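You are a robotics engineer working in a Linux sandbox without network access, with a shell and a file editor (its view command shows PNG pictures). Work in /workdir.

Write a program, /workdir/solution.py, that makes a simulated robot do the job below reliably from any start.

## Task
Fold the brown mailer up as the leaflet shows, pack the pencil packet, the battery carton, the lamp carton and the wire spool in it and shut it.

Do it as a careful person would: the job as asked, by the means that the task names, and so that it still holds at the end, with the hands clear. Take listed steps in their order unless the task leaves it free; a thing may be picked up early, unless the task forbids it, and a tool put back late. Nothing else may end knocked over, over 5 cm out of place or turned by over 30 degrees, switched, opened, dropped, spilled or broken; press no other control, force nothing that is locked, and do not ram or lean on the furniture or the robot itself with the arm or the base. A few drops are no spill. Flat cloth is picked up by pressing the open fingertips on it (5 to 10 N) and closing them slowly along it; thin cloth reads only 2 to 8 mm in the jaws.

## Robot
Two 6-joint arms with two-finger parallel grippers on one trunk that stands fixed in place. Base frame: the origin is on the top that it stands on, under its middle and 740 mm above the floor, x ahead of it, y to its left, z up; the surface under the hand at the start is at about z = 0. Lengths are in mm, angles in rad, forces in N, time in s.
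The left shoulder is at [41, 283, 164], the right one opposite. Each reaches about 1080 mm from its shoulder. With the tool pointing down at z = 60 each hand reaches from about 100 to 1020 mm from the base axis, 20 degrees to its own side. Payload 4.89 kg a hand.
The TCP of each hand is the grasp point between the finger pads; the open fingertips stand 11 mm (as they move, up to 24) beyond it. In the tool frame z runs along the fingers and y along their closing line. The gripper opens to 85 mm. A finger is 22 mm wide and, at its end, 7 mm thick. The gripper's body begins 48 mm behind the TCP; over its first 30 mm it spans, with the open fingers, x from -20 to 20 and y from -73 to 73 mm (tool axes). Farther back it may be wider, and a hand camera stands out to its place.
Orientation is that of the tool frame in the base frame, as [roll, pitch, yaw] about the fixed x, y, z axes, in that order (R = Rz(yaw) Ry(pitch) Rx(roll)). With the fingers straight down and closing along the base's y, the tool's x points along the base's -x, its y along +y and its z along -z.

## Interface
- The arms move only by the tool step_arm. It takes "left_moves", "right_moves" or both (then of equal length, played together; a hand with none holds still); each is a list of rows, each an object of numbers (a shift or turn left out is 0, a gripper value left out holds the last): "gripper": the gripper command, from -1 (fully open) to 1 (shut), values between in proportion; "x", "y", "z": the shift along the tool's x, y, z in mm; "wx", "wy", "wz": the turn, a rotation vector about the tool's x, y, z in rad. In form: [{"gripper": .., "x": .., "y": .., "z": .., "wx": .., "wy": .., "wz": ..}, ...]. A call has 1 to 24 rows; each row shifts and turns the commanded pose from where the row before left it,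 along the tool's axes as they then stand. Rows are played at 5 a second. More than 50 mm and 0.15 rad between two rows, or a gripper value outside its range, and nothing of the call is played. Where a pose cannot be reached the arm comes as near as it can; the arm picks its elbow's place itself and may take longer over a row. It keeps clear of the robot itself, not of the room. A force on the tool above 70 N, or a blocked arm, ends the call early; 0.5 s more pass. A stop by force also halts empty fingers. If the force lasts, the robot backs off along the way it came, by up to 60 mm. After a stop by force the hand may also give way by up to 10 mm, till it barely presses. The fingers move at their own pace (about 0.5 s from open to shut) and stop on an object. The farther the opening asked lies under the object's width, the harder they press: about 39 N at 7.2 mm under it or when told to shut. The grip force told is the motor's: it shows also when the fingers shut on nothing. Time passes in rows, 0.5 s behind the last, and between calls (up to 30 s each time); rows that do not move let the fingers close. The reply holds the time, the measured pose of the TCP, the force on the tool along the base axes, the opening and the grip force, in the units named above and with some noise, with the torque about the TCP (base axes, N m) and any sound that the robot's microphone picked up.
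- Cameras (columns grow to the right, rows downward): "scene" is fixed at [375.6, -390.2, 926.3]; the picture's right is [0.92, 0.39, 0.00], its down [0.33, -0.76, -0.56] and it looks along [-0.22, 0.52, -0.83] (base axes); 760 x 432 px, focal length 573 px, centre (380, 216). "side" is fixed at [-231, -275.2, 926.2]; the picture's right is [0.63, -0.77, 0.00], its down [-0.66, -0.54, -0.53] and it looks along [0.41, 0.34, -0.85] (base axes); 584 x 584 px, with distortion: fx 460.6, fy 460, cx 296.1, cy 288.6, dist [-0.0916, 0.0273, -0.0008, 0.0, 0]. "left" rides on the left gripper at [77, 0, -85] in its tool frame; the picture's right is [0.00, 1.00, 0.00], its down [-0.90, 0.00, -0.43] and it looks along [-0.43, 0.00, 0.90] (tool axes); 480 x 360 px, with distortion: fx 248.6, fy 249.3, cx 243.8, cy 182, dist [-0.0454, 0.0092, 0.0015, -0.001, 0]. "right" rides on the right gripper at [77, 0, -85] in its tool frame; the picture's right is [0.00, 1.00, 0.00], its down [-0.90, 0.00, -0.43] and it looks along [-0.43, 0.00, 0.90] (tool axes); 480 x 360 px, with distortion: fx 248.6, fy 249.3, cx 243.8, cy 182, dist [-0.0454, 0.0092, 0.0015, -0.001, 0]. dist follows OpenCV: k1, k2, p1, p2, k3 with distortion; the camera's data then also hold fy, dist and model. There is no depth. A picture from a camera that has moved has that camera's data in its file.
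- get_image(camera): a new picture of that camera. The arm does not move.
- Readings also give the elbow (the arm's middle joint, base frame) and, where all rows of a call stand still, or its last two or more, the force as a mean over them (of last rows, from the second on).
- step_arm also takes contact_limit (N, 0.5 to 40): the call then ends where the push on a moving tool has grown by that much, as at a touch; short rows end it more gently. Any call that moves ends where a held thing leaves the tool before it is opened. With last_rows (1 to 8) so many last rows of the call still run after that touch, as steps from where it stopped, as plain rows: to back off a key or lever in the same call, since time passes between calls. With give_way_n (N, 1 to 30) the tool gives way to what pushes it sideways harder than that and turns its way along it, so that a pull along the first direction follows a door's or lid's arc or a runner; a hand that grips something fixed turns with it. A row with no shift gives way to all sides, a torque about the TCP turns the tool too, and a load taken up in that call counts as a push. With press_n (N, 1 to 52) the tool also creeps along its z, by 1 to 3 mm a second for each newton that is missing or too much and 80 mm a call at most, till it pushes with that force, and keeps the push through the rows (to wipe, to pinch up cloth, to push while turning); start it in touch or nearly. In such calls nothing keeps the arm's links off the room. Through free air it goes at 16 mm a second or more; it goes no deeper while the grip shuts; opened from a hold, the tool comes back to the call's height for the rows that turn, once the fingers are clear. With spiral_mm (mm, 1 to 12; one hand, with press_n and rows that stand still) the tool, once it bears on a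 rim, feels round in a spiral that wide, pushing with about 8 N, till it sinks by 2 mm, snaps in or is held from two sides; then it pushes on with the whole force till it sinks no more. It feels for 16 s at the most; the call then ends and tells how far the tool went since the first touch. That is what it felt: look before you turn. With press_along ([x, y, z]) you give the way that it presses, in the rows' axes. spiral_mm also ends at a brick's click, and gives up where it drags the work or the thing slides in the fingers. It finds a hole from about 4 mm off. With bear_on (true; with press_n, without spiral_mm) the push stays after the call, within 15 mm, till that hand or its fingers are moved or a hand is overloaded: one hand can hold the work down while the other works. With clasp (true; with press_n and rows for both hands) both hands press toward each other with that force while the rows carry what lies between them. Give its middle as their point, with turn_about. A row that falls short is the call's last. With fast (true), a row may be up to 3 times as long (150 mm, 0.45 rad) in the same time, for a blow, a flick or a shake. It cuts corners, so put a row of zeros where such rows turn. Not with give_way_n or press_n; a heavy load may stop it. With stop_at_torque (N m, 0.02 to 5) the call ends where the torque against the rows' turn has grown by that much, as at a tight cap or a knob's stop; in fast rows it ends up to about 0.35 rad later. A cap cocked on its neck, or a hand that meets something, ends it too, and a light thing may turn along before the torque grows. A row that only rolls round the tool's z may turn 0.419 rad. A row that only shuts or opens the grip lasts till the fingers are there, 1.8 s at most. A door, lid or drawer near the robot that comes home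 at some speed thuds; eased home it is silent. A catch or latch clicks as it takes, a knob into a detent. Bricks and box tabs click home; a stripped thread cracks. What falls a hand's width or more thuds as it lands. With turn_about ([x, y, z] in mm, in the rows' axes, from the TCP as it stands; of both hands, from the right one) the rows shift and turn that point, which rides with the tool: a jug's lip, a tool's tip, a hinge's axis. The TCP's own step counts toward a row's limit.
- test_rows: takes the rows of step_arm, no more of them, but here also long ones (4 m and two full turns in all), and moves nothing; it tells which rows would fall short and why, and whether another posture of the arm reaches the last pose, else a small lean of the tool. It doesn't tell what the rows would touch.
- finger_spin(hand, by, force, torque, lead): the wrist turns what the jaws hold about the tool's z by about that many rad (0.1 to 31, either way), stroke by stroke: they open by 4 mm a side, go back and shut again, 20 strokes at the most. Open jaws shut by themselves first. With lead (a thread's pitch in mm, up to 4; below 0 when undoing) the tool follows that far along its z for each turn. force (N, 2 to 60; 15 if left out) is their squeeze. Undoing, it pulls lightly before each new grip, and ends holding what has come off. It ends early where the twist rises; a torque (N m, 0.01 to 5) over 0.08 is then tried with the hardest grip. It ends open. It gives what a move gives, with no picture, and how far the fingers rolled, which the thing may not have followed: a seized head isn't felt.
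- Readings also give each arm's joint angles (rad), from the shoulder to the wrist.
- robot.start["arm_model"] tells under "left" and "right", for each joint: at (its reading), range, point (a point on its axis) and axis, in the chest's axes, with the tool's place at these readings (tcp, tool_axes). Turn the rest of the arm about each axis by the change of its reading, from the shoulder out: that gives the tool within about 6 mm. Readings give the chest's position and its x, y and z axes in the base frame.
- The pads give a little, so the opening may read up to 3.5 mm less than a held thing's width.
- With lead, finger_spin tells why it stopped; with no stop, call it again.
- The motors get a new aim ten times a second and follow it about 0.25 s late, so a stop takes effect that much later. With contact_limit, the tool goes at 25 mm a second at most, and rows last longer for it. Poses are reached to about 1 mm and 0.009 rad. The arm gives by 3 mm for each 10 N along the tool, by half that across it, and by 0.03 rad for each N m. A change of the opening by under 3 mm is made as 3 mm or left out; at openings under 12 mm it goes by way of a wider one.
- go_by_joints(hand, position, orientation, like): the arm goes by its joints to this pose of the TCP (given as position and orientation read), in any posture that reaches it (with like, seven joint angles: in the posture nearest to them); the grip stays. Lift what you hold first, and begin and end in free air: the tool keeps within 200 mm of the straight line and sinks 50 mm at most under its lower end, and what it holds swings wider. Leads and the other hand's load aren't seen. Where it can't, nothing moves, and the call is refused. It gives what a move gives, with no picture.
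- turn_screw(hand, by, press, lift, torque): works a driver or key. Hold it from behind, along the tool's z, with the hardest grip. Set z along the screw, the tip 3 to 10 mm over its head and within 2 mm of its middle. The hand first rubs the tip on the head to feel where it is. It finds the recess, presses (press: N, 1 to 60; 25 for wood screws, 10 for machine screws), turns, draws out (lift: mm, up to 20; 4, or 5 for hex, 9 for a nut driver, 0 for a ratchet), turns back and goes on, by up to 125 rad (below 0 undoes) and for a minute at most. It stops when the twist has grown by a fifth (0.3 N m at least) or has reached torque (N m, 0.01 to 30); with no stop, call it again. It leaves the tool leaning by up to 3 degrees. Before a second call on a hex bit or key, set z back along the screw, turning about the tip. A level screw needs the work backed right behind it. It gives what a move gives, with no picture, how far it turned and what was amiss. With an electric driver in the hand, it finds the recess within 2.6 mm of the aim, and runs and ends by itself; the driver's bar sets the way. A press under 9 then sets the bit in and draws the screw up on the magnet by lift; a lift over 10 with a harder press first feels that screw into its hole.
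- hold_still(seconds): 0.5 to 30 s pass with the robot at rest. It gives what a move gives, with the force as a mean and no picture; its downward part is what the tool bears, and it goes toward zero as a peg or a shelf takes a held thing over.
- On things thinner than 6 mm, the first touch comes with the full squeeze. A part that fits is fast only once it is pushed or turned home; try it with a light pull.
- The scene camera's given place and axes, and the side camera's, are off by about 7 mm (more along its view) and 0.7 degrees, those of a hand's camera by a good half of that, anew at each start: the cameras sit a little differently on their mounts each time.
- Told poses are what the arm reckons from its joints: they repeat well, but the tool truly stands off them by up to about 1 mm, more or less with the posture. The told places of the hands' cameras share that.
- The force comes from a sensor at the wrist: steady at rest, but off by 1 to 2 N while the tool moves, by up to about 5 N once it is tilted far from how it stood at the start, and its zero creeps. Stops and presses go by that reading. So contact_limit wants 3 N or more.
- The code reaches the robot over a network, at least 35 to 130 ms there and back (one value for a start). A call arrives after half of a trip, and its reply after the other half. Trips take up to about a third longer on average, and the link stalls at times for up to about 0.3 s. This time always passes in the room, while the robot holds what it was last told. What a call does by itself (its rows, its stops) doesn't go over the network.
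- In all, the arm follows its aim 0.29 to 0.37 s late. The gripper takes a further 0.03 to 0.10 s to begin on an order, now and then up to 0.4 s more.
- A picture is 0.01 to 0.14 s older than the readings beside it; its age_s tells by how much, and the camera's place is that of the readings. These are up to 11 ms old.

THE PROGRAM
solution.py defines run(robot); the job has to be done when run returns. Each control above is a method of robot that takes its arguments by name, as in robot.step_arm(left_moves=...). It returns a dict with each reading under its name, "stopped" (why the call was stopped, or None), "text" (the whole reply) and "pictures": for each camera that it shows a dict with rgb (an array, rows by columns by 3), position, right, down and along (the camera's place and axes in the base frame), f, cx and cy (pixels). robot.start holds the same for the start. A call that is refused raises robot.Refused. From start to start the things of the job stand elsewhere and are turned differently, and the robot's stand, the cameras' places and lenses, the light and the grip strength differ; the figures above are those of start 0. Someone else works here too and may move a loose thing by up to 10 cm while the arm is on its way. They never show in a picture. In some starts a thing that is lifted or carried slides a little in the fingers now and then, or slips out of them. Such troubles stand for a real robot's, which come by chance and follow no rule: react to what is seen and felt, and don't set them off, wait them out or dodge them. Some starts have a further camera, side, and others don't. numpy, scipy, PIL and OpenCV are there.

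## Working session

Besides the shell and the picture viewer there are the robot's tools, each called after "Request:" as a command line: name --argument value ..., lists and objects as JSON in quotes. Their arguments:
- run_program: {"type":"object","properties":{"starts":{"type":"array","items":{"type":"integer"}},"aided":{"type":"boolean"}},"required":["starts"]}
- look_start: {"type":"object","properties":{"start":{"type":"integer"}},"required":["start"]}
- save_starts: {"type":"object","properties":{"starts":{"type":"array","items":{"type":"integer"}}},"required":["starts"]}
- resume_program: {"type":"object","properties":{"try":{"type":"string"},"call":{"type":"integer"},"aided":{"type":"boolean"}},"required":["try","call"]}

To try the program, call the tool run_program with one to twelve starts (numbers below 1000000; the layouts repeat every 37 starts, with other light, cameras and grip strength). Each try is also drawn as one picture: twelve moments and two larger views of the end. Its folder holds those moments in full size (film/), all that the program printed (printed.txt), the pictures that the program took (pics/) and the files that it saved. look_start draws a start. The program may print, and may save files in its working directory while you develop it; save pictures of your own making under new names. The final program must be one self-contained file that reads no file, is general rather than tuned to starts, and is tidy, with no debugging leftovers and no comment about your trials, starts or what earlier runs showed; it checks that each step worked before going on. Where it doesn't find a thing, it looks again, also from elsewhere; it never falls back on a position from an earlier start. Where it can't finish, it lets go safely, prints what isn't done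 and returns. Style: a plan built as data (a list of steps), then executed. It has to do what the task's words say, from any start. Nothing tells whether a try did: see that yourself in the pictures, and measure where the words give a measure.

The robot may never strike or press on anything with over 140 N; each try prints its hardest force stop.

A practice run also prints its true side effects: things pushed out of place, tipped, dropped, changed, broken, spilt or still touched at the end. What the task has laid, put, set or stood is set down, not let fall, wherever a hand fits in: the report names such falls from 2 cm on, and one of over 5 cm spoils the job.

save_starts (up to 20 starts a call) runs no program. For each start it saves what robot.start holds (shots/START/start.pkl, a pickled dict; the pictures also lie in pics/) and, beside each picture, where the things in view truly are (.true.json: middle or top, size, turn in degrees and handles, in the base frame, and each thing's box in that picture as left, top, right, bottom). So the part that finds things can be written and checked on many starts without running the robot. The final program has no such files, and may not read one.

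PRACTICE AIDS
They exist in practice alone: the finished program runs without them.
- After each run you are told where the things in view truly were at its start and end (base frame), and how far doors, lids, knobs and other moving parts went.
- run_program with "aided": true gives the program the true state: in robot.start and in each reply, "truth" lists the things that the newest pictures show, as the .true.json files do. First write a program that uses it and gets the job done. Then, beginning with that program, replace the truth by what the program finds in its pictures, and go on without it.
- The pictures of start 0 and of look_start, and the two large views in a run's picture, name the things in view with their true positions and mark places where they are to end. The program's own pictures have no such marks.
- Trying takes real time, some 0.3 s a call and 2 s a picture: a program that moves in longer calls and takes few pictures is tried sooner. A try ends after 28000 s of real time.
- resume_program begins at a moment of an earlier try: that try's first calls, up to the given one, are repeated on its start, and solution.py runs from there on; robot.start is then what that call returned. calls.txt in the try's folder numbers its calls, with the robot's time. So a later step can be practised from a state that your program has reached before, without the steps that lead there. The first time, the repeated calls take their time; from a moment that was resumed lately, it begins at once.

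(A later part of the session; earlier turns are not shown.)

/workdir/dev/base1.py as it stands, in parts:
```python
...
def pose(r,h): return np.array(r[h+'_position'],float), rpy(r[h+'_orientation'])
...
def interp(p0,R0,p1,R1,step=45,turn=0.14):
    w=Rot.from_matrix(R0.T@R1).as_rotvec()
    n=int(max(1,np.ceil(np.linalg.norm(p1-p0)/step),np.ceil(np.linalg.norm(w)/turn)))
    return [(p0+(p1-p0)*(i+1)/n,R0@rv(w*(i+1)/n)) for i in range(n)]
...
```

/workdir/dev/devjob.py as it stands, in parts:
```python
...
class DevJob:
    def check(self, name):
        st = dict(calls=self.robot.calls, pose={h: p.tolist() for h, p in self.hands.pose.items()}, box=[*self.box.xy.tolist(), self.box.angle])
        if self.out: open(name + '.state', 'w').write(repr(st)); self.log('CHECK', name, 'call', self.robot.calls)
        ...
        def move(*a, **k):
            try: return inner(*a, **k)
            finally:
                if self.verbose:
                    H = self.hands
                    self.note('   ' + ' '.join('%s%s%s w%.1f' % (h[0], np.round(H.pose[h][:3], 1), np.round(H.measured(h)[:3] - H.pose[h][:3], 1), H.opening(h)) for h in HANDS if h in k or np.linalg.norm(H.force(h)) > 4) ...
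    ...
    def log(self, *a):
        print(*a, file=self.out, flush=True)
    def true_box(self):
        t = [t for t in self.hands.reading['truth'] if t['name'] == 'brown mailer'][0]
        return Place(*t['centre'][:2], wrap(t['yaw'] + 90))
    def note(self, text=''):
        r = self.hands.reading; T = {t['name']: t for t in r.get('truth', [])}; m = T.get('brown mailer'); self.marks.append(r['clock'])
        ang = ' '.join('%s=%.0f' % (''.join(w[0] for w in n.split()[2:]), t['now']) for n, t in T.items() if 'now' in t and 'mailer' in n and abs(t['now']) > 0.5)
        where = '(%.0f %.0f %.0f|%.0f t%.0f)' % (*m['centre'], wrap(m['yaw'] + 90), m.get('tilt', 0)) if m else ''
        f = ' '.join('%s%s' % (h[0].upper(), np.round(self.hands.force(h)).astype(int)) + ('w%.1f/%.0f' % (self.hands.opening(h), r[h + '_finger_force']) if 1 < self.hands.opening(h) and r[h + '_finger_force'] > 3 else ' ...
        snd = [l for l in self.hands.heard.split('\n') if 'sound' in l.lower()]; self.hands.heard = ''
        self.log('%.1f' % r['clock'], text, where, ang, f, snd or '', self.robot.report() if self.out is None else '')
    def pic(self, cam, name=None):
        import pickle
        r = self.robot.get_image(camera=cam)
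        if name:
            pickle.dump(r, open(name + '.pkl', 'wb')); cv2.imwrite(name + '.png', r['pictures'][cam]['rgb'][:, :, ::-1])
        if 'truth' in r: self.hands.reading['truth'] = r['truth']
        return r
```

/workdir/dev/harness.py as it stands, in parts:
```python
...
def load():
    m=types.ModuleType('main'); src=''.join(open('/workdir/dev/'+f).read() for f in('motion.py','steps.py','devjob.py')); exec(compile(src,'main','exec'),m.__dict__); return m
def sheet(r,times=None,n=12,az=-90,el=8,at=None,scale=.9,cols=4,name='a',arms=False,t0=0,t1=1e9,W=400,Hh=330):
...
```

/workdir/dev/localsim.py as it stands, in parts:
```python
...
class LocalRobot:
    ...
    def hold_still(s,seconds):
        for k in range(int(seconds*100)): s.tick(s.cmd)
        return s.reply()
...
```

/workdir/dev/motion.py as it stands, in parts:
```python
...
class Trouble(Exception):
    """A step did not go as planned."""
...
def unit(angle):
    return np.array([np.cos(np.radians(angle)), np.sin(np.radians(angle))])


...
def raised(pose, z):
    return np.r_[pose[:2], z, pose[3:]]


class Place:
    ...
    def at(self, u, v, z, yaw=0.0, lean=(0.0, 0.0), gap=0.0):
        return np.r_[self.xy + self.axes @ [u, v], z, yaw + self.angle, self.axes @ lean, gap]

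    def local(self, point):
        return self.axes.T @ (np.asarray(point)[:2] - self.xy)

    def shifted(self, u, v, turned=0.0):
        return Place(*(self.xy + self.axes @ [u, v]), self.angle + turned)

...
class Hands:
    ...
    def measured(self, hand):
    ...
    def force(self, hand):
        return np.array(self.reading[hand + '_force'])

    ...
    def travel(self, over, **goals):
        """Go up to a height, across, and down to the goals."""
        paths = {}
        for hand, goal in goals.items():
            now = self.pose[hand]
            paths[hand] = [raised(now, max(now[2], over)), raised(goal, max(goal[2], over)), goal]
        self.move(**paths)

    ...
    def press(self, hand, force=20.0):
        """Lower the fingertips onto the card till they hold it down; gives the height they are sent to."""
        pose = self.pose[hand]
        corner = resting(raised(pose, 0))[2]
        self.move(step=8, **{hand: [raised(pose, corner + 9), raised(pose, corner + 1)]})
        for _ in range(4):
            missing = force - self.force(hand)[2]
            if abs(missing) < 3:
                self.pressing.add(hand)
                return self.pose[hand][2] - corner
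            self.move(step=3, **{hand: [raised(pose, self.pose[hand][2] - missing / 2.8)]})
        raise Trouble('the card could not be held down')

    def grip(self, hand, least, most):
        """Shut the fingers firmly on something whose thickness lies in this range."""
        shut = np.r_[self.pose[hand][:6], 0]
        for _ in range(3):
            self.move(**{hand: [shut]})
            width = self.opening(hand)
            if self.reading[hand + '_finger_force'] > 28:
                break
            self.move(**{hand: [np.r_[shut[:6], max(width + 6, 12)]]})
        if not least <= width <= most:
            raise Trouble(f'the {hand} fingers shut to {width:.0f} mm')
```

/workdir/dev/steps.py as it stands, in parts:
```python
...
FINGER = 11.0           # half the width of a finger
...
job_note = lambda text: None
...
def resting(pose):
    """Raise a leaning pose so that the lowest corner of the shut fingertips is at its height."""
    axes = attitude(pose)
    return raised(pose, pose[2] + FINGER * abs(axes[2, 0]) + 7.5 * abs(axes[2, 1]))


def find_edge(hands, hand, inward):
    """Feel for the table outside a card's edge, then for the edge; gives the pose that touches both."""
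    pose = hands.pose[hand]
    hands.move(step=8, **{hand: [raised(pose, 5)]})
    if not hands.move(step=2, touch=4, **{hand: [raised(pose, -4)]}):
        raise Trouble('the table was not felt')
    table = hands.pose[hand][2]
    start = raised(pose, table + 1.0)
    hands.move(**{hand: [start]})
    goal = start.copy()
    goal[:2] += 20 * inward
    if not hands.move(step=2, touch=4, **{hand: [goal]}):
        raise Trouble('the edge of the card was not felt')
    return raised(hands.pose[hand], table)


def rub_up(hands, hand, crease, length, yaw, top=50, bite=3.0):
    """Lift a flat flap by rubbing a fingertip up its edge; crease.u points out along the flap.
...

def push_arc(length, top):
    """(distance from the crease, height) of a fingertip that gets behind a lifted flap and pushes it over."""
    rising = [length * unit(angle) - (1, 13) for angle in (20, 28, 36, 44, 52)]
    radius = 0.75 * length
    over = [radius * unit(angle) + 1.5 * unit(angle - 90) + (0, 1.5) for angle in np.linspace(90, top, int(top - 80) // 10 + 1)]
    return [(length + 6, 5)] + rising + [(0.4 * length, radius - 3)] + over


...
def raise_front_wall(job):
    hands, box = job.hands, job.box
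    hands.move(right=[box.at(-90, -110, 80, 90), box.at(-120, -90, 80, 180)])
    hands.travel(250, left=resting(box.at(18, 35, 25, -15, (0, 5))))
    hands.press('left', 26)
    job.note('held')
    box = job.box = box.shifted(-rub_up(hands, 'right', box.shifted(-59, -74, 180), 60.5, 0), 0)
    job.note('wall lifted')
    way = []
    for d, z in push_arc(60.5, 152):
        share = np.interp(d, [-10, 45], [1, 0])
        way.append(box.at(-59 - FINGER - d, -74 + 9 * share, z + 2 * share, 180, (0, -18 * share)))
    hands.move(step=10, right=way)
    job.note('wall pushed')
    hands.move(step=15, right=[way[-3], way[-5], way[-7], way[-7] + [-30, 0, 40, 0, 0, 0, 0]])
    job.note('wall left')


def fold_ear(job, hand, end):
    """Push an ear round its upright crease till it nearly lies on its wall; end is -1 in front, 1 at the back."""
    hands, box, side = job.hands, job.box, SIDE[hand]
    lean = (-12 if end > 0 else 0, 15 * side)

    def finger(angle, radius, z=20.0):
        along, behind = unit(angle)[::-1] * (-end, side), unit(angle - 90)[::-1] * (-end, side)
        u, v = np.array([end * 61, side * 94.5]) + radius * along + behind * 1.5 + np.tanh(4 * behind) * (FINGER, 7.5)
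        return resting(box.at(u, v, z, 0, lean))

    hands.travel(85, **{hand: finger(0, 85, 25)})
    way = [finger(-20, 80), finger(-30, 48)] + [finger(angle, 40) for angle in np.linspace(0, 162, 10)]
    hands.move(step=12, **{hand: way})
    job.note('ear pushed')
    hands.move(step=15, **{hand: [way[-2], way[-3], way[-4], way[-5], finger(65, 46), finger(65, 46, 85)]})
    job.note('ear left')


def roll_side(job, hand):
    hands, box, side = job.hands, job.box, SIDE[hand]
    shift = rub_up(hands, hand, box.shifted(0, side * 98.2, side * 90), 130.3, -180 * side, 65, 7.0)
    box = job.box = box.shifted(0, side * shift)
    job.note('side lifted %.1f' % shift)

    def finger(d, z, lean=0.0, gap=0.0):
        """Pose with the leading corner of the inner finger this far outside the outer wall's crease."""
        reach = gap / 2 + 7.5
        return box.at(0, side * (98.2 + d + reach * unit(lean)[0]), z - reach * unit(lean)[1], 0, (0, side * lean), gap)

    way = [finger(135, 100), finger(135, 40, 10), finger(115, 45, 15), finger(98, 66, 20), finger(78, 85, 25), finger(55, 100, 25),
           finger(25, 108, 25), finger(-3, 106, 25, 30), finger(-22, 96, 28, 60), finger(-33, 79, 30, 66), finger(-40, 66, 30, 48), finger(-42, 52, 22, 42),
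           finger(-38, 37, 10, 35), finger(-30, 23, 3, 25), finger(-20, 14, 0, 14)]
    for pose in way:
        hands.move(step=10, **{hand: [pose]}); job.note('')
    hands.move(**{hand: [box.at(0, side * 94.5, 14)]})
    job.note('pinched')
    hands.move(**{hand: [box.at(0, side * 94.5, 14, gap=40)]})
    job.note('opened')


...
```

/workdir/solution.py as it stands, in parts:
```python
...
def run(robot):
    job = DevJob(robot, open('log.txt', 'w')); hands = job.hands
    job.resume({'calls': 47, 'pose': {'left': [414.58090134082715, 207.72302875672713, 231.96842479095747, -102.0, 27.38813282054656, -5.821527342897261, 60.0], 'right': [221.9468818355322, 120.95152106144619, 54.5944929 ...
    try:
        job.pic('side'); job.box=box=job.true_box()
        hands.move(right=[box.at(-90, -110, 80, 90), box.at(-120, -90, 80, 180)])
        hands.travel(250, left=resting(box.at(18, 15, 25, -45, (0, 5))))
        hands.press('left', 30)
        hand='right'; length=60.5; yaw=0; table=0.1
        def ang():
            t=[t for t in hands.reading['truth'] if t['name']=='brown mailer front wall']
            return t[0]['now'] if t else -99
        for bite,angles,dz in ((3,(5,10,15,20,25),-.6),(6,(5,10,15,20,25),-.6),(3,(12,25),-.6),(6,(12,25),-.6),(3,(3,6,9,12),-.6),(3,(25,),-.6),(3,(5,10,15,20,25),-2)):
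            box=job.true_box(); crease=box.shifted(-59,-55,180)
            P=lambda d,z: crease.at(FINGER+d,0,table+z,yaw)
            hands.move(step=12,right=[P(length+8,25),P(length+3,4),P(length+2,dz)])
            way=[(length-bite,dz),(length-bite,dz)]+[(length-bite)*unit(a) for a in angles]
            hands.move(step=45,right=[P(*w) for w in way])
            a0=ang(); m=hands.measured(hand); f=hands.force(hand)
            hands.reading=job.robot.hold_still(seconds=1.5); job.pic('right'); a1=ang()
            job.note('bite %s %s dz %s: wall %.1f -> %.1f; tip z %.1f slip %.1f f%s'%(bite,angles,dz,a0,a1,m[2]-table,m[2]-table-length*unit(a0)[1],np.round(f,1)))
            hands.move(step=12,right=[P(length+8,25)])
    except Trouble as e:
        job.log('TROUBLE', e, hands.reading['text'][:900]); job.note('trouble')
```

```bash
cd /workdir/dev; ./mk 024 back <<'E'
job.pic('side'); job.box=box=job.true_box()
hands.move(right=[box.at(-90, -110, 80, 90), box.at(-120, -90, 80, 180)])
hands.travel(250, left=resting(box.at(18, 15, 25, -45, (0, 5))))
hands.press('left', 30); job.note('held')
hand='right'; length=60.5; yaw=0; table=0.1
def ang():
    t=[t for t in hands.reading['truth'] if t['name']=='brown mailer front wall']
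    return t[0]['now'] if t else -99
crease=box.shifted(-59,-55,180)
P=lambda d,z: crease.at(FINGER+d,0,table+z,yaw)
hands.move(step=12,right=[P(length+8,25),P(length+3,4),P(length+2,-.6)]); job.note('down')
job.pic('left','l'); job.pic('right','r')
for d in (1,0,-1,-2,-3):
    hands.move(right=[P(length+d,-.6)]); job.note(str(d)+str(hands.reading['left_ft_torque']))
for bite,angles,dz in ((3,(5,10,15,20,25),-.6),(6,(5,10,15,20,25),-.6),(3,(12,25),-.6),(6,(12,25),-.6),(3,(3,6,9,12),-.6),(3,(25,),-.6),(3,(5,10,15,20,25),-2)):
    box=job.true_box(); crease=box.shifted(-59,-55,180)
    hands.move(step=12,right=[P(length+8,25),P(length+3,4),P(length+2,dz)])
    way=[(length-bite,dz),(length-bite,dz)]+[(length-bite)*unit(a) for a in angles]
    hands.move(step=45,right=[P(*w) for w in way])
    a0=ang(); m=hands.measured(hand); f=hands.force(hand)
    hands.reading=job.robot.hold_still(seconds=1.5); job.pic('right'); a1=ang()
    job.note('bite %s %s dz %s: wall %.1f -> %.1f; tip z %.1f slip %.1f f%s'%(bite,angles,dz,a0,a1,m[2]-table,m[2]-table-length*unit(a0)[1],np.round(f,1)))
    hands.move(step=12,right=[P(length+8,25)])
E
sed -i "s/hands.reading\['text'\]\[:900\]/[l for l in hands.reading['text'].split('\\\\\\\\n') if 'reach' in l]/" mk; tail -2 mk
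```

```text
if [ -n "$1" ]; then echo "    job.resume($(cat ../runs/$1*/$2.state))"; fi
echo '    try:'; sed 's/^/        /'; echo '    except Trouble as e:'; echo "        job.log('TROUBLE', e, [l for l in hands.reading['text'].split('\\n') if 'reach' in l]); job.note('trouble')"; } > ../solution.py
```

Request:
resume_program --try "024_start2" --call 47 --aided true

```text
start 2: the program ran to its end; ended at 128 s after 20 calls; force stops 1, the hardest at 70 N; side effects: kit box is still touched; picture: runs/031_start2/film.png
truly, at the start (base frame, mm): brown mailer middle [158.0, 210.0, 2.0], turned -99.0 degrees; pencil packet middle [211.0, -168.0, 13.0], turned -87.0 degrees; brown mailer inside top [162.0, 209.0, 3.0], turned -99.0 degrees; battery carton middle [149.0, -156.0, 14.0], turned -95.0 degrees; lamp carton middle [86.0, -178.0, 13.0], turned -84.0 degrees; wire spool middle [21.0, -159.0, 14.0], turned -90.0 degrees; mailer leaflet middle [551.0, 135.0, 133.0], turned -109.0 degrees; brown mailer tuck flap middle [420.0, 169.0, 2.0], turned to -0.0 degrees (shut 90.0, open 0.0); brown mailer lid middle [335.0, 182.0, 2.0], turned to -0.0 degrees (shut 90.0, open 0.0); brown mailer left lid wing middle [353.0, 291.0, 2.0], turned to 0.0 degrees (shut 90.0, open 0.0); brown mailer right lid wing middle [319.0, 73.0, 2.0], turned to 0.0 degrees (shut 90.0, open 0.0); calculator middle [620.0, -475.0, 10.0], turned -102.0 degrees; brown mailer back wall middle [248.0, 196.0, 2.0], turned to -0.0 degrees (shut 90.0, open 0.0); brown mailer left back ear middle [265.0, 316.0, 2.0], turned to 0.0 degrees (shut 90.0, open 0.0); brown mailer right back ear middle [227.0, 76.0, 2.0], turned to 0.0 degrees (shut 90.0, open 0.0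); orange t-shirt middle [359.0, -441.0, 39.0], its own corners (two of the hem, then the upper outer ends) [[419.0, -417.0, 5.0], [368.0, -464.0, 5.0], [251.0, -430.0, 5.0], [334.0, -402.0, 5.0]], the middle of its top edge [343.0, -419.0, 80.0], 17% lying open
truly, at the end (base frame, mm): brown mailer middle [258.0, 196.0, 2.0], turned -100.0 degrees; pencil packet middle [211.0, -168.0, 13.0], turned -87.0 degrees; brown mailer inside top [262.0, 195.0, 3.0], turned -100.0 degrees; battery carton middle [149.0, -156.0, 14.0], turned -95.0 degrees; lamp carton middle [86.0, -178.0, 13.0], turned -84.0 degrees; wire spool middle [21.0, -159.0, 14.0], turned -90.0 degrees; brown mailer back wall middle [328.0, 184.0, 31.0], turned to 68.2 degrees (shut 90.0, open 0.0); brown mailer front wall middle [169.0, 211.0, 4.0], turned to 5.4 degrees (shut 90.0, open 0.0); brown mailer right front ear middle [150.0, 91.0, 4.0], turned to 0.2 degrees (shut 90.0, open 0.0); brown mailer left outer wall middle [279.0, 324.0, 2.0], turned to 0.5 degrees (shut 90.0, open 0.0); brown mailer left back ear middle [349.0, 303.0, 29.0], turned to -5.3 degrees (shut 90.0, open 0.0); brown mailer lid middle [375.0, 176.0, 105.0], turned to -17.1 degrees (shut 90.0, open 0.0); brown mailer left front ear middle [190.0, 330.0, 4.0], turned to 0.1 degrees (shut 90.0, open 0.0); brown mailer right outer wall middle [236.0, 67.0, 2.0], turned to 0.2 degrees (shut 90.0, open 0.0); brown mailer right back ear middle [309.0, 64.0, 29.0], turned to -5.3 degrees (shut 90.0, open 0.0); brown mailer left wall top middle [285.0, 358.0, 2.0], turned to -0.0 degrees (shut 90.0, open 0.0)
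truly, parts that move: brown mailer tuck flap turns from 90 (shut) to 0 (open) degrees: -0 at the start, -0 to 11.9 on the way, 11.9 at the end; brown mailer lid turns from 90 (shut) to 0 (open) degrees: -0 at the start, -17.1 to -0 on the way, -17.1 at the end; brown mailer left lid wing turns from 90 (shut) to 0 (open) degrees: 0 at the start, 0 to 0.4 on the way, 0.4 at the end; brown mailer right lid wing turns from 90 (shut) to 0 (open) degrees: 0 at the start, 0 to 0.4 on the way, 0.4 at the end; brown mailer back wall turns from 90 (shut) to 0 (open) degrees: -0 at the start, -0 to 70.3 on the way, 68.2 at the end; brown mailer left back ear turns from 90 (shut) to 0 (open) degrees: 0 at the start, -5.3 to 0 on the way, -5.3 at the end; brown mailer right back ear turns from 90 (shut) to 0 (open) degrees: 0 at the start, -5.3 to 0 on the way, -5.3 at the end; brown mailer right outer wall turns from 90 (shut) to 0 (open) degrees: 0.1 at the start, 0 to 0.2 on the way, 0.2 at the end
```

```bash
cd /workdir/dev; ./L | cut -c1-220 | grep -v '^\(left\|right\|chest\)'
```

```text
109.5 held (249 197 2|-12 t0) bw=70 lbe=-5 l=-17 rbe=-5 L[-8  1 33] R[0 0 0]  
112.0 down (249 197 2|-12 t0) bw=70 lbe=-5 l=-17 rbe=-5 L[-8  1 33] R[ 0 -1  3]  
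113.3 1[0.22, 0.41, 0.05] (249 197 2|-12 t0) bw=70 lbe=-5 l=-17 rbe=-5 L[-8  1 33] R[-4  1  3]  
114.2 0[0.26, 0.4, 0.05] (249 197 2|-12 t0) bw=70 lbe=-5 l=-17 rbe=-5 L[-8  1 33] R[-6 -1  4]  
115.2 -1[0.22, 0.42, 0.06] (249 197 2|-12 t0) bw=70 lbe=-5 l=-17 rbe=-5 L[-7  1 32] R[-7  2  3]  
116.2 -2[0.23, 0.36, 0.08] (250 197 2|-12 t0) bw=70 lbe=-5 l=-17 rbe=-5 L[-6  1 32] R[-8  0  4]  
117.2 -3[0.22, 0.36, 0.09] (250 197 2|-12 t0) bw=70 lbe=-5 l=-17 rbe=-5 L[-4  1 32] R[-9  0  4]  
123.5 bite 3 (5, 10, 15, 20, 25) dz -0.6: wall 21.0 -> 21.1; tip z 21.8 slip 0.1 f[-7.9  1.2 -2.5] (253 196 2|-11 t0) bw=69 fw=21 lbe=-5 l=-17 rbe=-5 L[ 0  0 30] R[-7  0 -2]  
TROUBLE stopped in row 3 (left hand): the force on the tool passed its limit at 70 N (the readings are from after the stop); the commanded pose is now the measured one clock: 127.5
stops so far: 1, the hardest at 70 N
stopped in row 3 (left hand): the force on the tool passed its limit at 70 N (the readings a
127.5 trouble (257 196 2|-10 t0) bw=68 fw=5 lbe=-5 l=-17 rbe=-5 L[-1  1  0] R[0 0 1]  
```

```bash
cd /workdir/dev; python - <<'E'
import re
s=open('steps.py').read()
a=s.index('def find_edge'); b=s.index('def push_arc')
s=s[:a]+'''def rub_up(hands, hand, crease, length, yaw, top=50):
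    """Lift a flat flap by rubbing a fingertip up its edge; crease.u points out along the flap.

    Gives how much farther out than expected the edge was felt."""
    def finger(out, z):
        return crease.at(FINGER + out, 0, z, yaw)

    hands.travel(80, **{hand: finger(length + 8, 20)})
    hands.move(step=8, **{hand: [finger(length + 8, 4), finger(length + 6, -1)]})
    zero = hands.force(hand)
    table = hands.measured(hand)[2]
    for reach in length - np.array([1, 3.5, 6, 8.5, 11]):
        hands.move(step=1.8, **{hand: [finger(reach, table - 0.6)]})
        job_note('bite %.1f' % (length - reach))
        if (hands.force(hand) - zero)[:2] @ crease.axes[:, 0] > 5.5:
            break
    else:
        raise Trouble('the edge of the card was not felt')
    shift = crease.local(hands.measured(hand))[0] - FINGER - length
    way = [(reach - shift - np.interp(angle, [0, 15], [0, 1.5])) * unit(angle) + (shift, table) for angle in range(5, top + 1, 5)]
    hands.move(step=max(6, length / 10), **{hand: [finger(*point) for point in way]})
    job_note('rubbed %.1f' % shift)
    hands.move(step=12, **{hand: [finger(*(way[-1] + 12 * unit(top - 15))), finger(length + shift + 6, way[-1][1])]})
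    return shift


'''+s[b:]
s=s.replace("-180 * side, 65, 7.0)","-180 * side, 65)")
s=s.replace("box.shifted(-59, -74, 180)","box.shifted(-59, -58, 180)").replace("-74 + 9 * share","-58 - 7 * share")
s=s.replace("resting(box.at(18, 35, 25, -15, (0, 5))))\n    hands.press('left', 26)","resting(box.at(18, 15, 25, -45, (0, 5))))\n    hands.press('left', 26)")
open('steps.py','w').write(s)
s=open('motion.py').read()
a=s.index('        pose = self.pose[hand]\n        corner'); b=s.index('    def grip')
s=s[:a]+'''        pose, zero = self.pose[hand], self.force(hand)
        corner = resting(raised(pose, 0))[2]
        self.move(step=8, **{hand: [raised(pose, corner + 9), raised(pose, corner + 1)]})
        for _ in range(5):
            excess = self.force(hand) - zero - (0, 0, force)
            if np.linalg.norm(excess) < 3.5:
                self.pressing.add(hand)
                return self.pose[hand][2] - corner
            self.move(step=3, **{hand: [self.pose[hand] + np.r_[excess / (4, 4, 2.8), np.zeros(4)]]})
        raise Trouble('the card could not be held down')

'''+s[b:]
open('motion.py','w').write(s)
E
./mk 024 back <<'E'
job.pic('side'); job.box=job.true_box()
raise_front_wall(job); job.check('front')
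job.box=job.true_box()
fold_ear(job,'right',-1); fold_ear(job,'right',1); job.check('ears')
job.pic('right','a'); job.pic('side','b'); job.note()
E
```

```text
(no output)
```

Request:
resume_program --try "024_start2" --call 47 --aided true

```text
start 2: the program ran to its end; ended at 156 s after 24 calls; force stops 0; side effects: kit box is still touched; picture: runs/032_start2/film.png
truly, at the start (base frame, mm): brown mailer middle [158.0, 210.0, 2.0], turned -99.0 degrees; pencil packet middle [211.0, -168.0, 13.0], turned -87.0 degrees; brown mailer inside top [162.0, 209.0, 3.0], turned -99.0 degrees; battery carton middle [149.0, -156.0, 14.0], turned -95.0 degrees; lamp carton middle [86.0, -178.0, 13.0], turned -84.0 degrees; wire spool middle [21.0, -159.0, 14.0], turned -90.0 degrees; mailer leaflet middle [551.0, 135.0, 133.0], turned -109.0 degrees; brown mailer tuck flap middle [420.0, 169.0, 2.0], turned to -0.0 degrees (shut 90.0, open 0.0); brown mailer lid middle [335.0, 182.0, 2.0], turned to -0.0 degrees (shut 90.0, open 0.0); brown mailer left lid wing middle [353.0, 291.0, 2.0], turned to 0.0 degrees (shut 90.0, open 0.0); brown mailer right lid wing middle [319.0, 73.0, 2.0], turned to 0.0 degrees (shut 90.0, open 0.0); calculator middle [620.0, -475.0, 10.0], turned -102.0 degrees; brown mailer back wall middle [248.0, 196.0, 2.0], turned to -0.0 degrees (shut 90.0, open 0.0); brown mailer left back ear middle [265.0, 316.0, 2.0], turned to 0.0 degrees (shut 90.0, open 0.0); brown mailer right back ear middle [227.0, 76.0, 2.0], turned to 0.0 degrees (shut 90.0, open 0.0); orange t-shirt middle [359.0, -441.0, 39.0], its own corners (two of the hem, then the upper outer ends) [[419.0, -417.0, 5.0], [368.0, -464.0, 5.0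], [251.0, -430.0, 5.0], [334.0, -402.0, 5.0]], the middle of its top edge [343.0, -419.0, 80.0], 17% lying open
truly, at the end (base frame, mm): brown mailer middle [251.0, 196.0, 2.0], turned -101.0 degrees; pencil packet middle [211.0, -168.0, 13.0], turned -87.0 degrees; brown mailer inside top [255.0, 195.0, 3.0], turned -101.0 degrees; battery carton middle [149.0, -156.0, 14.0], turned -95.0 degrees; lamp carton middle [86.0, -178.0, 13.0], turned -84.0 degrees; wire spool middle [21.0, -159.0, 14.0], turned -90.0 degrees; brown mailer back wall middle [323.0, 182.0, 30.0], turned to 64.0 degrees (shut 90.0, open 0.0); brown mailer right back ear middle [280.0, 87.0, 40.0], turned to 75.8 degrees (shut 90.0, open 0.0); brown mailer right lid wing middle [355.0, 64.0, 100.0], turned to -1.5 degrees (shut 90.0, open 0.0); brown mailer front wall middle [163.0, 213.0, 2.0], turned to 0.1 degrees (shut 90.0, open 0.0); brown mailer right outer wall middle [226.0, 68.0, 2.0], turned to 0.1 degrees (shut 90.0, open 0.0); brown mailer left outer wall middle [276.0, 324.0, 2.0], turned to 0.8 degrees (shut 90.0, open 0.0); brown mailer right wall top middle [220.0, 34.0, 2.0], turned to 0.0 degrees (shut 90.0, open 0.0); brown mailer left back ear middle [347.0, 301.0, 28.0], turned to -5.3 degrees (shut 90.0, open 0.0); brown mailer right inner wall middle [213.0, 1.0, 2.0], turned to -0.0 degrees (shut 90.0, open 0.0); brown mailer lid middle [375.0, 172.0, 100.0], turned to -17.1 degrees (shut 90.0, open 0.0)
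truly, parts that move: brown mailer tuck flap turns from 90 (shut) to 0 (open) degrees: -0 at the start, -0 to 11.9 on the way, 11.9 at the end; brown mailer lid turns from 90 (shut) to 0 (open) degrees: -0 at the start, -17.1 to -0 on the way, -17.1 at the end; brown mailer left lid wing turns from 90 (shut) to 0 (open) degrees: 0 at the start, 0 to 0.4 on the way, 0.4 at the end; brown mailer right lid wing turns from 90 (shut) to 0 (open) degrees: 0 at the start, -1.5 to 0.4 on the way, -1.5 at the end; brown mailer back wall turns from 90 (shut) to 0 (open) degrees: -0 at the start, -0 to 73.2 on the way, 64 at the end; brown mailer left back ear turns from 90 (shut) to 0 (open) degrees: 0 at the start, -5.3 to 0 on the way, -5.3 at the end; brown mailer right back ear turns from 90 (shut) to 0 (open) degrees: 0 at the start, -5.3 to 148.7 on the way, 75.8 at the end; brown mailer right outer wall turns from 90 (shut) to 0 (open) degrees: 0.1 at the start, 0.1 to 0.1 on the way, 0.1 at the end
```

```bash
cd /workdir/dev; ./L | cut -c1-220
```

```text
110.4 held (249 197 2|-12 t0) bw=70 lbe=-5 l=-17 rbe=-5 L[-1  1 28] R[1 0 0]  
115.0 bite 1.0 (249 197 2|-12 t0) bw=70 lbe=-5 l=-17 rbe=-5 L[ 0  1 28] R[-10   1   4]  
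117.8 rubbed 2.4 (251 196 2|-11 t0) bw=69 low=1 lbe=-5 l=-17 rbe=-5 L[ 2  1 27] R[0 0 0]  
119.2 wall lifted (251 196 2|-11 t0) bw=69 low=1 lbe=-5 l=-17 rbe=-5 L[ 2  1 27] R[ 0  0 -1]  
124.4 wall pushed (251 196 2|-11 t0) bw=69 low=1 lbe=-5 rbe=-5 l=-17 L[ 2  1 27] R[ 1 -1  0]  
126.6 wall left (251 196 2|-11 t0) bw=69 low=1 lbe=-5 l=-17 rbe=-5 L[ 2  1 27] R[ 1 -1  0]  
CHECK front call 60
140.7 ear pushed (251 196 2|-11 t0) bw=69 low=1 lbe=-5 rbe=-5 l=-17 L[ 1 -1 27] R[ 1 -1  0]  
143.7 ear left (251 196 2|-11 t0) bw=69 low=1 lbe=-5 l=-17 rbe=-5 L[ 1 -1 27] R[ 1 -1 -1]  
152.5 ear pushed (251 196 2|-11 t0) rbe=149 bw=64 low=1 rlw=-2 lbe=-5 l=-17 L[ 1 -1 27] R[ 0 -1  0]  
155.5 ear left (251 196 2|-11 t0) bw=64 rbe=76 rlw=-2 low=1 lbe=-5 l=-17 L[ 1 -1 28] R[ 1 -1  0]  
CHECK ears call 69
155.5  (251 196 2|-11 t0) bw=64 rbe=76 rlw=-2 low=1 lbe=-5 l=-17 L[ 1 -1 28] R[ 1 -1  0]  
```

```bash
cd /workdir/dev; ./mk 024 back <<'E'
job.pic('side'); job.box=box=job.true_box()
hands.move(right=[box.at(-90, -110, 80, 90), box.at(-120, -90, 80, 180)])
hands.travel(250, left=resting(box.at(18, 15, 25, -45, (0, 5))))
hands.press('left', 26); job.note('held')
hand='right'; length=60.5; yaw=0
crease=box.shifted(-59,-58,180)
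def finger(out, z): return crease.at(FINGER + out, 0, z, yaw)
def show(t):
    T={t['name']:t for t in hands.reading['truth']}
    a=T['brown mailer front wall']['now'] if 'brown mailer front wall' in T else -99
    m=hands.measured(hand); b=job.true_box(); c=b.shifted(-59,-58,180)
    d=c.local(m)[0]-FINGER
    job.log(t,'wall %.1f d %.1f z %.1f radius %.1f across %.1f f'%(a,d,m[2],np.hypot(d,m[2]-1.5),(np.array([d,m[2]-1.5])@unit(a+90))),hands.force(hand),hands.force('left'),T['brown mailer']['centre'],T['brown mailer']['yaw'],np.round(m[4:6],2))
hands.travel(80, **{hand: finger(length + 8, 20)})
hands.move(step=8, **{hand: [finger(length + 8, 4), finger(length + 6, -1)]}); show('down')
table = hands.measured(hand)[2]; reach=length-1
hands.move(step=1.8, **{hand: [finger(reach, table - 0.6)]}); show('bite')
shift = crease.local(hands.measured(hand))[0] - FINGER - length
way = [(reach - shift - np.interp(angle, [0, 15], [0, 1.5])) * unit(angle) + (shift, table) for angle in range(5, 51, 5)]
for w in way:
    hands.move(step=6,right=[finger(*w)]); show(np.round(w,1))
E
```

```text
(no output)
```

Request:
resume_program --try "024_start2" --call 47 --aided true

```text
start 2: the program ran to its end; ended at 116 s after 10 calls; force stops 1, the hardest at 70 N; side effects: kit box is still touched; picture: runs/033_start2/film.png
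truly, at the start (base frame, mm): brown mailer middle [158.0, 210.0, 2.0], turned -99.0 degrees; pencil packet middle [211.0, -168.0, 13.0], turned -87.0 degrees; brown mailer inside top [162.0, 209.0, 3.0], turned -99.0 degrees; battery carton middle [149.0, -156.0, 14.0], turned -95.0 degrees; lamp carton middle [86.0, -178.0, 13.0], turned -84.0 degrees; wire spool middle [21.0, -159.0, 14.0], turned -90.0 degrees; mailer leaflet middle [551.0, 135.0, 133.0], turned -109.0 degrees; brown mailer tuck flap middle [420.0, 169.0, 2.0], turned to -0.0 degrees (shut 90.0, open 0.0); brown mailer lid middle [335.0, 182.0, 2.0], turned to -0.0 degrees (shut 90.0, open 0.0); brown mailer left lid wing middle [353.0, 291.0, 2.0], turned to 0.0 degrees (shut 90.0, open 0.0); brown mailer right lid wing middle [319.0, 73.0, 2.0], turned to 0.0 degrees (shut 90.0, open 0.0); calculator middle [620.0, -475.0, 10.0], turned -102.0 degrees; brown mailer back wall middle [248.0, 196.0, 2.0], turned to -0.0 degrees (shut 90.0, open 0.0); brown mailer left back ear middle [265.0, 316.0, 2.0], turned to 0.0 degrees (shut 90.0, open 0.0); brown mailer right back ear middle [227.0, 76.0, 2.0], turned to 0.0 degrees (shut 90.0, open 0.0); orange t-shirt middle [359.0, -441.0, 39.0], its own corners (two of the hem, then the upper outer ends) [[419.0, -417.0, 5.0], [368.0, -464.0, 5.0], [251.0, -430.0, 5.0], [334.0, -402.0, 5.0]], the middle of its top edge [343.0, -419.0, 80.0], 17% lying open
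truly, at the end (base frame, mm): brown mailer middle [251.0, 196.0, 2.0], turned -101.0 degrees; pencil packet middle [211.0, -168.0, 13.0], turned -87.0 degrees; brown mailer inside top [255.0, 195.0, 3.0], turned -101.0 degrees; battery carton middle [149.0, -156.0, 14.0], turned -95.0 degrees; lamp carton middle [86.0, -178.0, 13.0], turned -84.0 degrees; wire spool middle [21.0, -159.0, 14.0], turned -90.0 degrees; brown mailer back wall middle [319.0, 182.0, 31.0], turned to 69.3 degrees (shut 90.0, open 0.0); brown mailer front wall middle [162.0, 214.0, 2.0], turned to 1.0 degrees (shut 90.0, open 0.0); brown mailer right front ear middle [139.0, 95.0, 2.0], turned to 0.2 degrees (shut 90.0, open 0.0); brown mailer left outer wall middle [276.0, 324.0, 2.0], turned to 0.1 degrees (shut 90.0, open 0.0); brown mailer left back ear middle [345.0, 301.0, 29.0], turned to -5.3 degrees (shut 90.0, open 0.0); brown mailer lid middle [365.0, 173.0, 106.0], turned to -17.1 degrees (shut 90.0, open 0.0); brown mailer right back ear middle [297.0, 63.0, 29.0], turned to -5.3 degrees (shut 90.0, open 0.0); brown mailer left front ear middle [187.0, 333.0, 2.0], turned to 0.1 degrees (shut 90.0, open 0.0); brown mailer left wall top middle [283.0, 358.0, 2.0], turned to 0.0 degrees (shut 90.0, open 0.0); brown mailer right outer wall middle [225.0, 69.0, 2.0], turned to 0.0 degrees (shut 90.0, open 0.0)
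truly, parts that move: brown mailer tuck flap turns from 90 (shut) to 0 (open) degrees: -0 at the start, -0 to 11.9 on the way, 11.9 at the end; brown mailer lid turns from 90 (shut) to 0 (open) degrees: -0 at the start, -17.1 to -0 on the way, -17.1 at the end; brown mailer left lid wing turns from 90 (shut) to 0 (open) degrees: 0 at the start, 0 to 0.4 on the way, 0.4 at the end; brown mailer right lid wing turns from 90 (shut) to 0 (open) degrees: 0 at the start, 0 to 0.4 on the way, 0.4 at the end; brown mailer back wall turns from 90 (shut) to 0 (open) degrees: -0 at the start, -0 to 70.3 on the way, 69.3 at the end; brown mailer left back ear turns from 90 (shut) to 0 (open) degrees: 0 at the start, -5.3 to 0 on the way, -5.3 at the end; brown mailer right back ear turns from 90 (shut) to 0 (open) degrees: 0 at the start, -5.3 to 0 on the way, -5.3 at the end; brown mailer right outer wall turns from 90 (shut) to 0 (open) degrees: 0.1 at the start, 0 to 0.1 on the way, 0 at the end
```

```bash
cd /workdir/dev; ./L | cut -c1-220
```

```text
110.5 held (249 197 2|-12 t0) bw=70 lbe=-5 l=-17 rbe=-5 L[ 0  1 25] R[1 0 0]  
down wall 0.2 d 67.1 z -0.0 radius 67.1 across -1.8 f [-1.7  0.7  4.3] [ 0.   1.4 25.2] [249.0, 197.0, 2.0] -102.0 [ 0.1  -0.06]
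bite wall 0.2 d 63.0 z 0.1 radius 63.1 across -1.6 f [-9.7  0.9  4.4] [ 0.   1.3 25.3] [249.0, 197.0, 2.0] -102.0 [ 0.51 -0.07]
TROUBLE stopped in row 1 (left hand): the force on the tool passed its limit at 70 N (the readings are from after the stop); the commanded pose is now the measured one []
116.0 trouble (251 196 2|-11 t0) bw=69 fw=1 lbe=-5 l=-17 rbe=-5 L[-1  0  2] R[0 0 0]  
```

```bash
cd /workdir/dev; python - <<'E'
s=open('steps.py').read()
a=s.index('def rub_up'); b=s.index('def push_arc')
s=s[:a]+'''def rub_up(hands, hand, crease, length, yaw, top=55):
    """Lift a flat flap by rubbing a fingertip up its edge; crease.u points out along the flap.

    Gives how much farther out than expected the edge was felt."""
    def finger(out, z):
        return crease.at(FINGER + out, 0, z, yaw)

    def push():
        return (hands.force(hand) - zero)[:2] @ crease.axes[:, 0]

    hands.travel(80, **{hand: finger(length + 8, 20)})
    zero = hands.force(hand)
    hands.move(step=8, **{hand: [finger(length + 8, 4), finger(length + 8, -1)]})
    table = hands.measured(hand)[2]
    for reach in np.arange(length + 6, length - 10, -1.5):
        hands.move(step=3, **{hand: [finger(reach, table - 0.1)]})
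        if push() > 3.5:
            break
    else:
        raise Trouble('the edge of the card was not felt')
    shift = crease.local(hands.measured(hand))[0] - FINGER - length
    job_note('bite %.1f shift %.1f' % (length - reach, shift))
    way = [finger(*(length - 2.2) * unit(angle) + (shift, table)) for angle in range(0, top + 1, 5)]
    hands.move(step=length / 10, **{hand: way[:6]})
    job_note('rubbed')
    if push() < 1.5:
        raise Trouble('the flap slipped off the finger')
    hands.move(step=length / 10, **{hand: way[6:]})
    job_note('rubbed')
    return shift


'''+s[b:]
a=s.index("    job.note('wall lifted')"); b=s.index("def fold_ear")
s=s[:a]+'''    way = []
    for d, z in [(20, 45), (8, 44)] + [44 * unit(angle) + 1.5 * unit(angle - 90) + (0, 1.5) for angle in np.linspace(90, 152, 7)]:
        share = np.interp(d, [-10, 30], [1, 0])
        way.append(box.at(-59 - FINGER - d, -58 - 7 * share, z + 2 * share, 180, (0, -18 * share)))
    hands.move(step=10, right=way)
    job.note('wall pushed')
    hands.move(step=15, right=[way[-3], way[-5], way[-7], way[-7] + [-20, -20, 40, 0, 0, 0, 0]])
    job.note('wall left')


'''+s[b:]
s=s.replace("hands.press('left', 26)","hands.press('left', 30)")
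open('steps.py','w').write(s)
E
./mk 024 back <<'E'
job.pic('side'); job.box=job.true_box()
raise_front_wall(job); job.check('front')
job.box=job.true_box()
fold_ear(job,'right',-1); fold_ear(job,'right',1); job.check('ears')
job.pic('right','a'); job.pic('side','b'); job.note()
E
```

```text
(no output)
```

Request:
resume_program --try "024_start2" --call 47 --aided true

```text
start 2: the program ran to its end; ended at 157 s after 28 calls; force stops 0; side effects: kit box is still touched; picture: runs/034_start2/film.png
truly, at the start (base frame, mm): brown mailer middle [158.0, 210.0, 2.0], turned -99.0 degrees; pencil packet middle [211.0, -168.0, 13.0], turned -87.0 degrees; brown mailer inside top [162.0, 209.0, 3.0], turned -99.0 degrees; battery carton middle [149.0, -156.0, 14.0], turned -95.0 degrees; lamp carton middle [86.0, -178.0, 13.0], turned -84.0 degrees; wire spool middle [21.0, -159.0, 14.0], turned -90.0 degrees; mailer leaflet middle [551.0, 135.0, 133.0], turned -109.0 degrees; brown mailer tuck flap middle [420.0, 169.0, 2.0], turned to -0.0 degrees (shut 90.0, open 0.0); brown mailer lid middle [335.0, 182.0, 2.0], turned to -0.0 degrees (shut 90.0, open 0.0); brown mailer left lid wing middle [353.0, 291.0, 2.0], turned to 0.0 degrees (shut 90.0, open 0.0); brown mailer right lid wing middle [319.0, 73.0, 2.0], turned to 0.0 degrees (shut 90.0, open 0.0); calculator middle [620.0, -475.0, 10.0], turned -102.0 degrees; brown mailer back wall middle [248.0, 196.0, 2.0], turned to -0.0 degrees (shut 90.0, open 0.0); brown mailer left back ear middle [265.0, 316.0, 2.0], turned to 0.0 degrees (shut 90.0, open 0.0); brown mailer right back ear middle [227.0, 76.0, 2.0], turned to 0.0 degrees (shut 90.0, open 0.0); orange t-shirt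 middle [359.0, -441.0, 39.0], its own corners (two of the hem, then the upper outer ends) [[419.0, -417.0, 5.0], [368.0, -464.0, 5.0], [251.0, -430.0, 5.0], [334.0, -402.0, 5.0]], the middle of its top edge [343.0, -419.0, 80.0], 17% lying open
truly, at the end (base frame, mm): brown mailer middle [250.0, 196.0, 2.0], turned -102.0 degrees; pencil packet middle [211.0, -168.0, 13.0], turned -87.0 degrees; brown mailer inside top [254.0, 196.0, 3.0], turned -102.0 degrees; battery carton middle [149.0, -156.0, 14.0], turned -95.0 degrees; lamp carton middle [86.0, -178.0, 13.0], turned -84.0 degrees; wire spool middle [21.0, -159.0, 14.0], turned -90.0 degrees; brown mailer back wall middle [321.0, 182.0, 30.0], turned to 63.8 degrees (shut 90.0, open 0.0); brown mailer right back ear middle [278.0, 87.0, 40.0], turned to 76.0 degrees (shut 90.0, open 0.0); brown mailer front wall middle [179.0, 211.0, 30.0], turned to 64.2 degrees (shut 90.0, open 0.0); brown mailer right lid wing middle [352.0, 63.0, 100.0], turned to -1.5 degrees (shut 90.0, open 0.0); brown mailer right front ear middle [182.0, 108.0, 40.0], turned to 77.6 degrees (shut 90.0, open 0.0); brown mailer right outer wall middle [224.0, 69.0, 2.0], turned to 0.0 degrees (shut 90.0, open 0.0); brown mailer left outer wall middle [276.0, 324.0, 2.0], turned to 0.0 degrees (shut 90.0, open 0.0); brown mailer left back ear middle [347.0, 300.0, 28.0], turned to -5.3 degrees (shut 90.0, open 0.0); brown mailer right wall top middle [217.0, 35.0, 2.0], turned to 0.1 degrees (shut 90.0, open 0.0); brown mailer lid middle [373.0, 171.0, 100.0], turned to -17.1 degrees (shut 90.0, open 0.0)
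truly, parts that move: brown mailer tuck flap turns from 90 (shut) to 0 (open) degrees: -0 at the start, -0 to 11.9 on the way, 11.9 at the end; brown mailer lid turns from 90 (shut) to 0 (open) degrees: -0 at the start, -17.1 to -0 on the way, -17.1 at the end; brown mailer left lid wing turns from 90 (shut) to 0 (open) degrees: 0 at the start, 0 to 0.4 on the way, 0.4 at the end; brown mailer right lid wing turns from 90 (shut) to 0 (open) degrees: 0 at the start, -1.5 to 0.4 on the way, -1.5 at the end; brown mailer back wall turns from 90 (shut) to 0 (open) degrees: -0 at the start, -0 to 73.9 on the way, 63.8 at the end; brown mailer left back ear turns from 90 (shut) to 0 (open) degrees: 0 at the start, -5.3 to 0 on the way, -5.3 at the end; brown mailer right back ear turns from 90 (shut) to 0 (open) degrees: 0 at the start, -5.3 to 149 on the way, 76 at the end; brown mailer right outer wall turns from 90 (shut) to 0 (open) degrees: 0.1 at the start, 0 to 0.1 on the way, 0 at the end
```

```bash
cd /workdir/dev; ./L | cut -c1-220
```

```text
110.4 held (249 197 2|-12 t0) bw=70 lbe=-5 l=-17 rbe=-5 L[-2  2 28] R[1 0 0]  
118.4 bite 0.0 shift 2.6 (249 197 2|-12 t0) bw=70 lbe=-5 l=-17 rbe=-5 L[-1  1 28] R[-7  3  3]  
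120.3 rubbed (250 196 2|-12 t0) bw=70 fw=22 lbe=-5 l=-17 rbe=-5 L[ 0  1 28] R[-7  1 -3]  
122.3 rubbed (250 196 2|-12 t0) bw=70 fw=51 lbe=-5 l=-17 rbe=-5 L[ 1  0 28] R[-8  1  3]  
125.3 wall pushed (250 196 2|-12 t0) bw=70 fw=140 rfe=-10 lbe=-5 lfe=-10 rbe=-5 l=-17 L[ 1  0 28] R[-5 -1 11]  
128.1 wall left (250 196 2|-12 t0) bw=70 rfe=-1 fw=71 lbe=-5 l=-17 lfe=-1 rbe=-5 L[ 1  0 28] R[ 1 -1  0]  
CHECK front call 64
142.3 ear pushed (250 196 2|-12 t0) rfe=152 bw=70 fw=64 lbe=-5 rbe=-5 l=-17 lfe=-1 L[ 1  0 28] R[ 1 -2  0]  
145.3 ear left (250 196 2|-12 t0) bw=70 rfe=78 fw=64 lbe=-5 l=-17 rbe=-5 L[ 1  0 28] R[ 1  0 -1]  
154.0 ear pushed (250 196 2|-12 t0) rbe=149 bw=64 rfe=78 fw=64 rlw=-2 lbe=-5 l=-17 L[ 1  0 28] R[ 0 -1  0]  
157.0 ear left (250 196 2|-12 t0) bw=64 rbe=76 fw=64 rlw=-2 rfe=78 lbe=-5 l=-17 L[ 1  0 28] R[ 2  0 -1]  
CHECK ears call 73
157.0  (250 196 2|-12 t0) bw=64 rbe=76 fw=64 rlw=-2 rfe=78 lbe=-5 l=-17 L[ 1  0 28] R[ 2  0 -1]  
```

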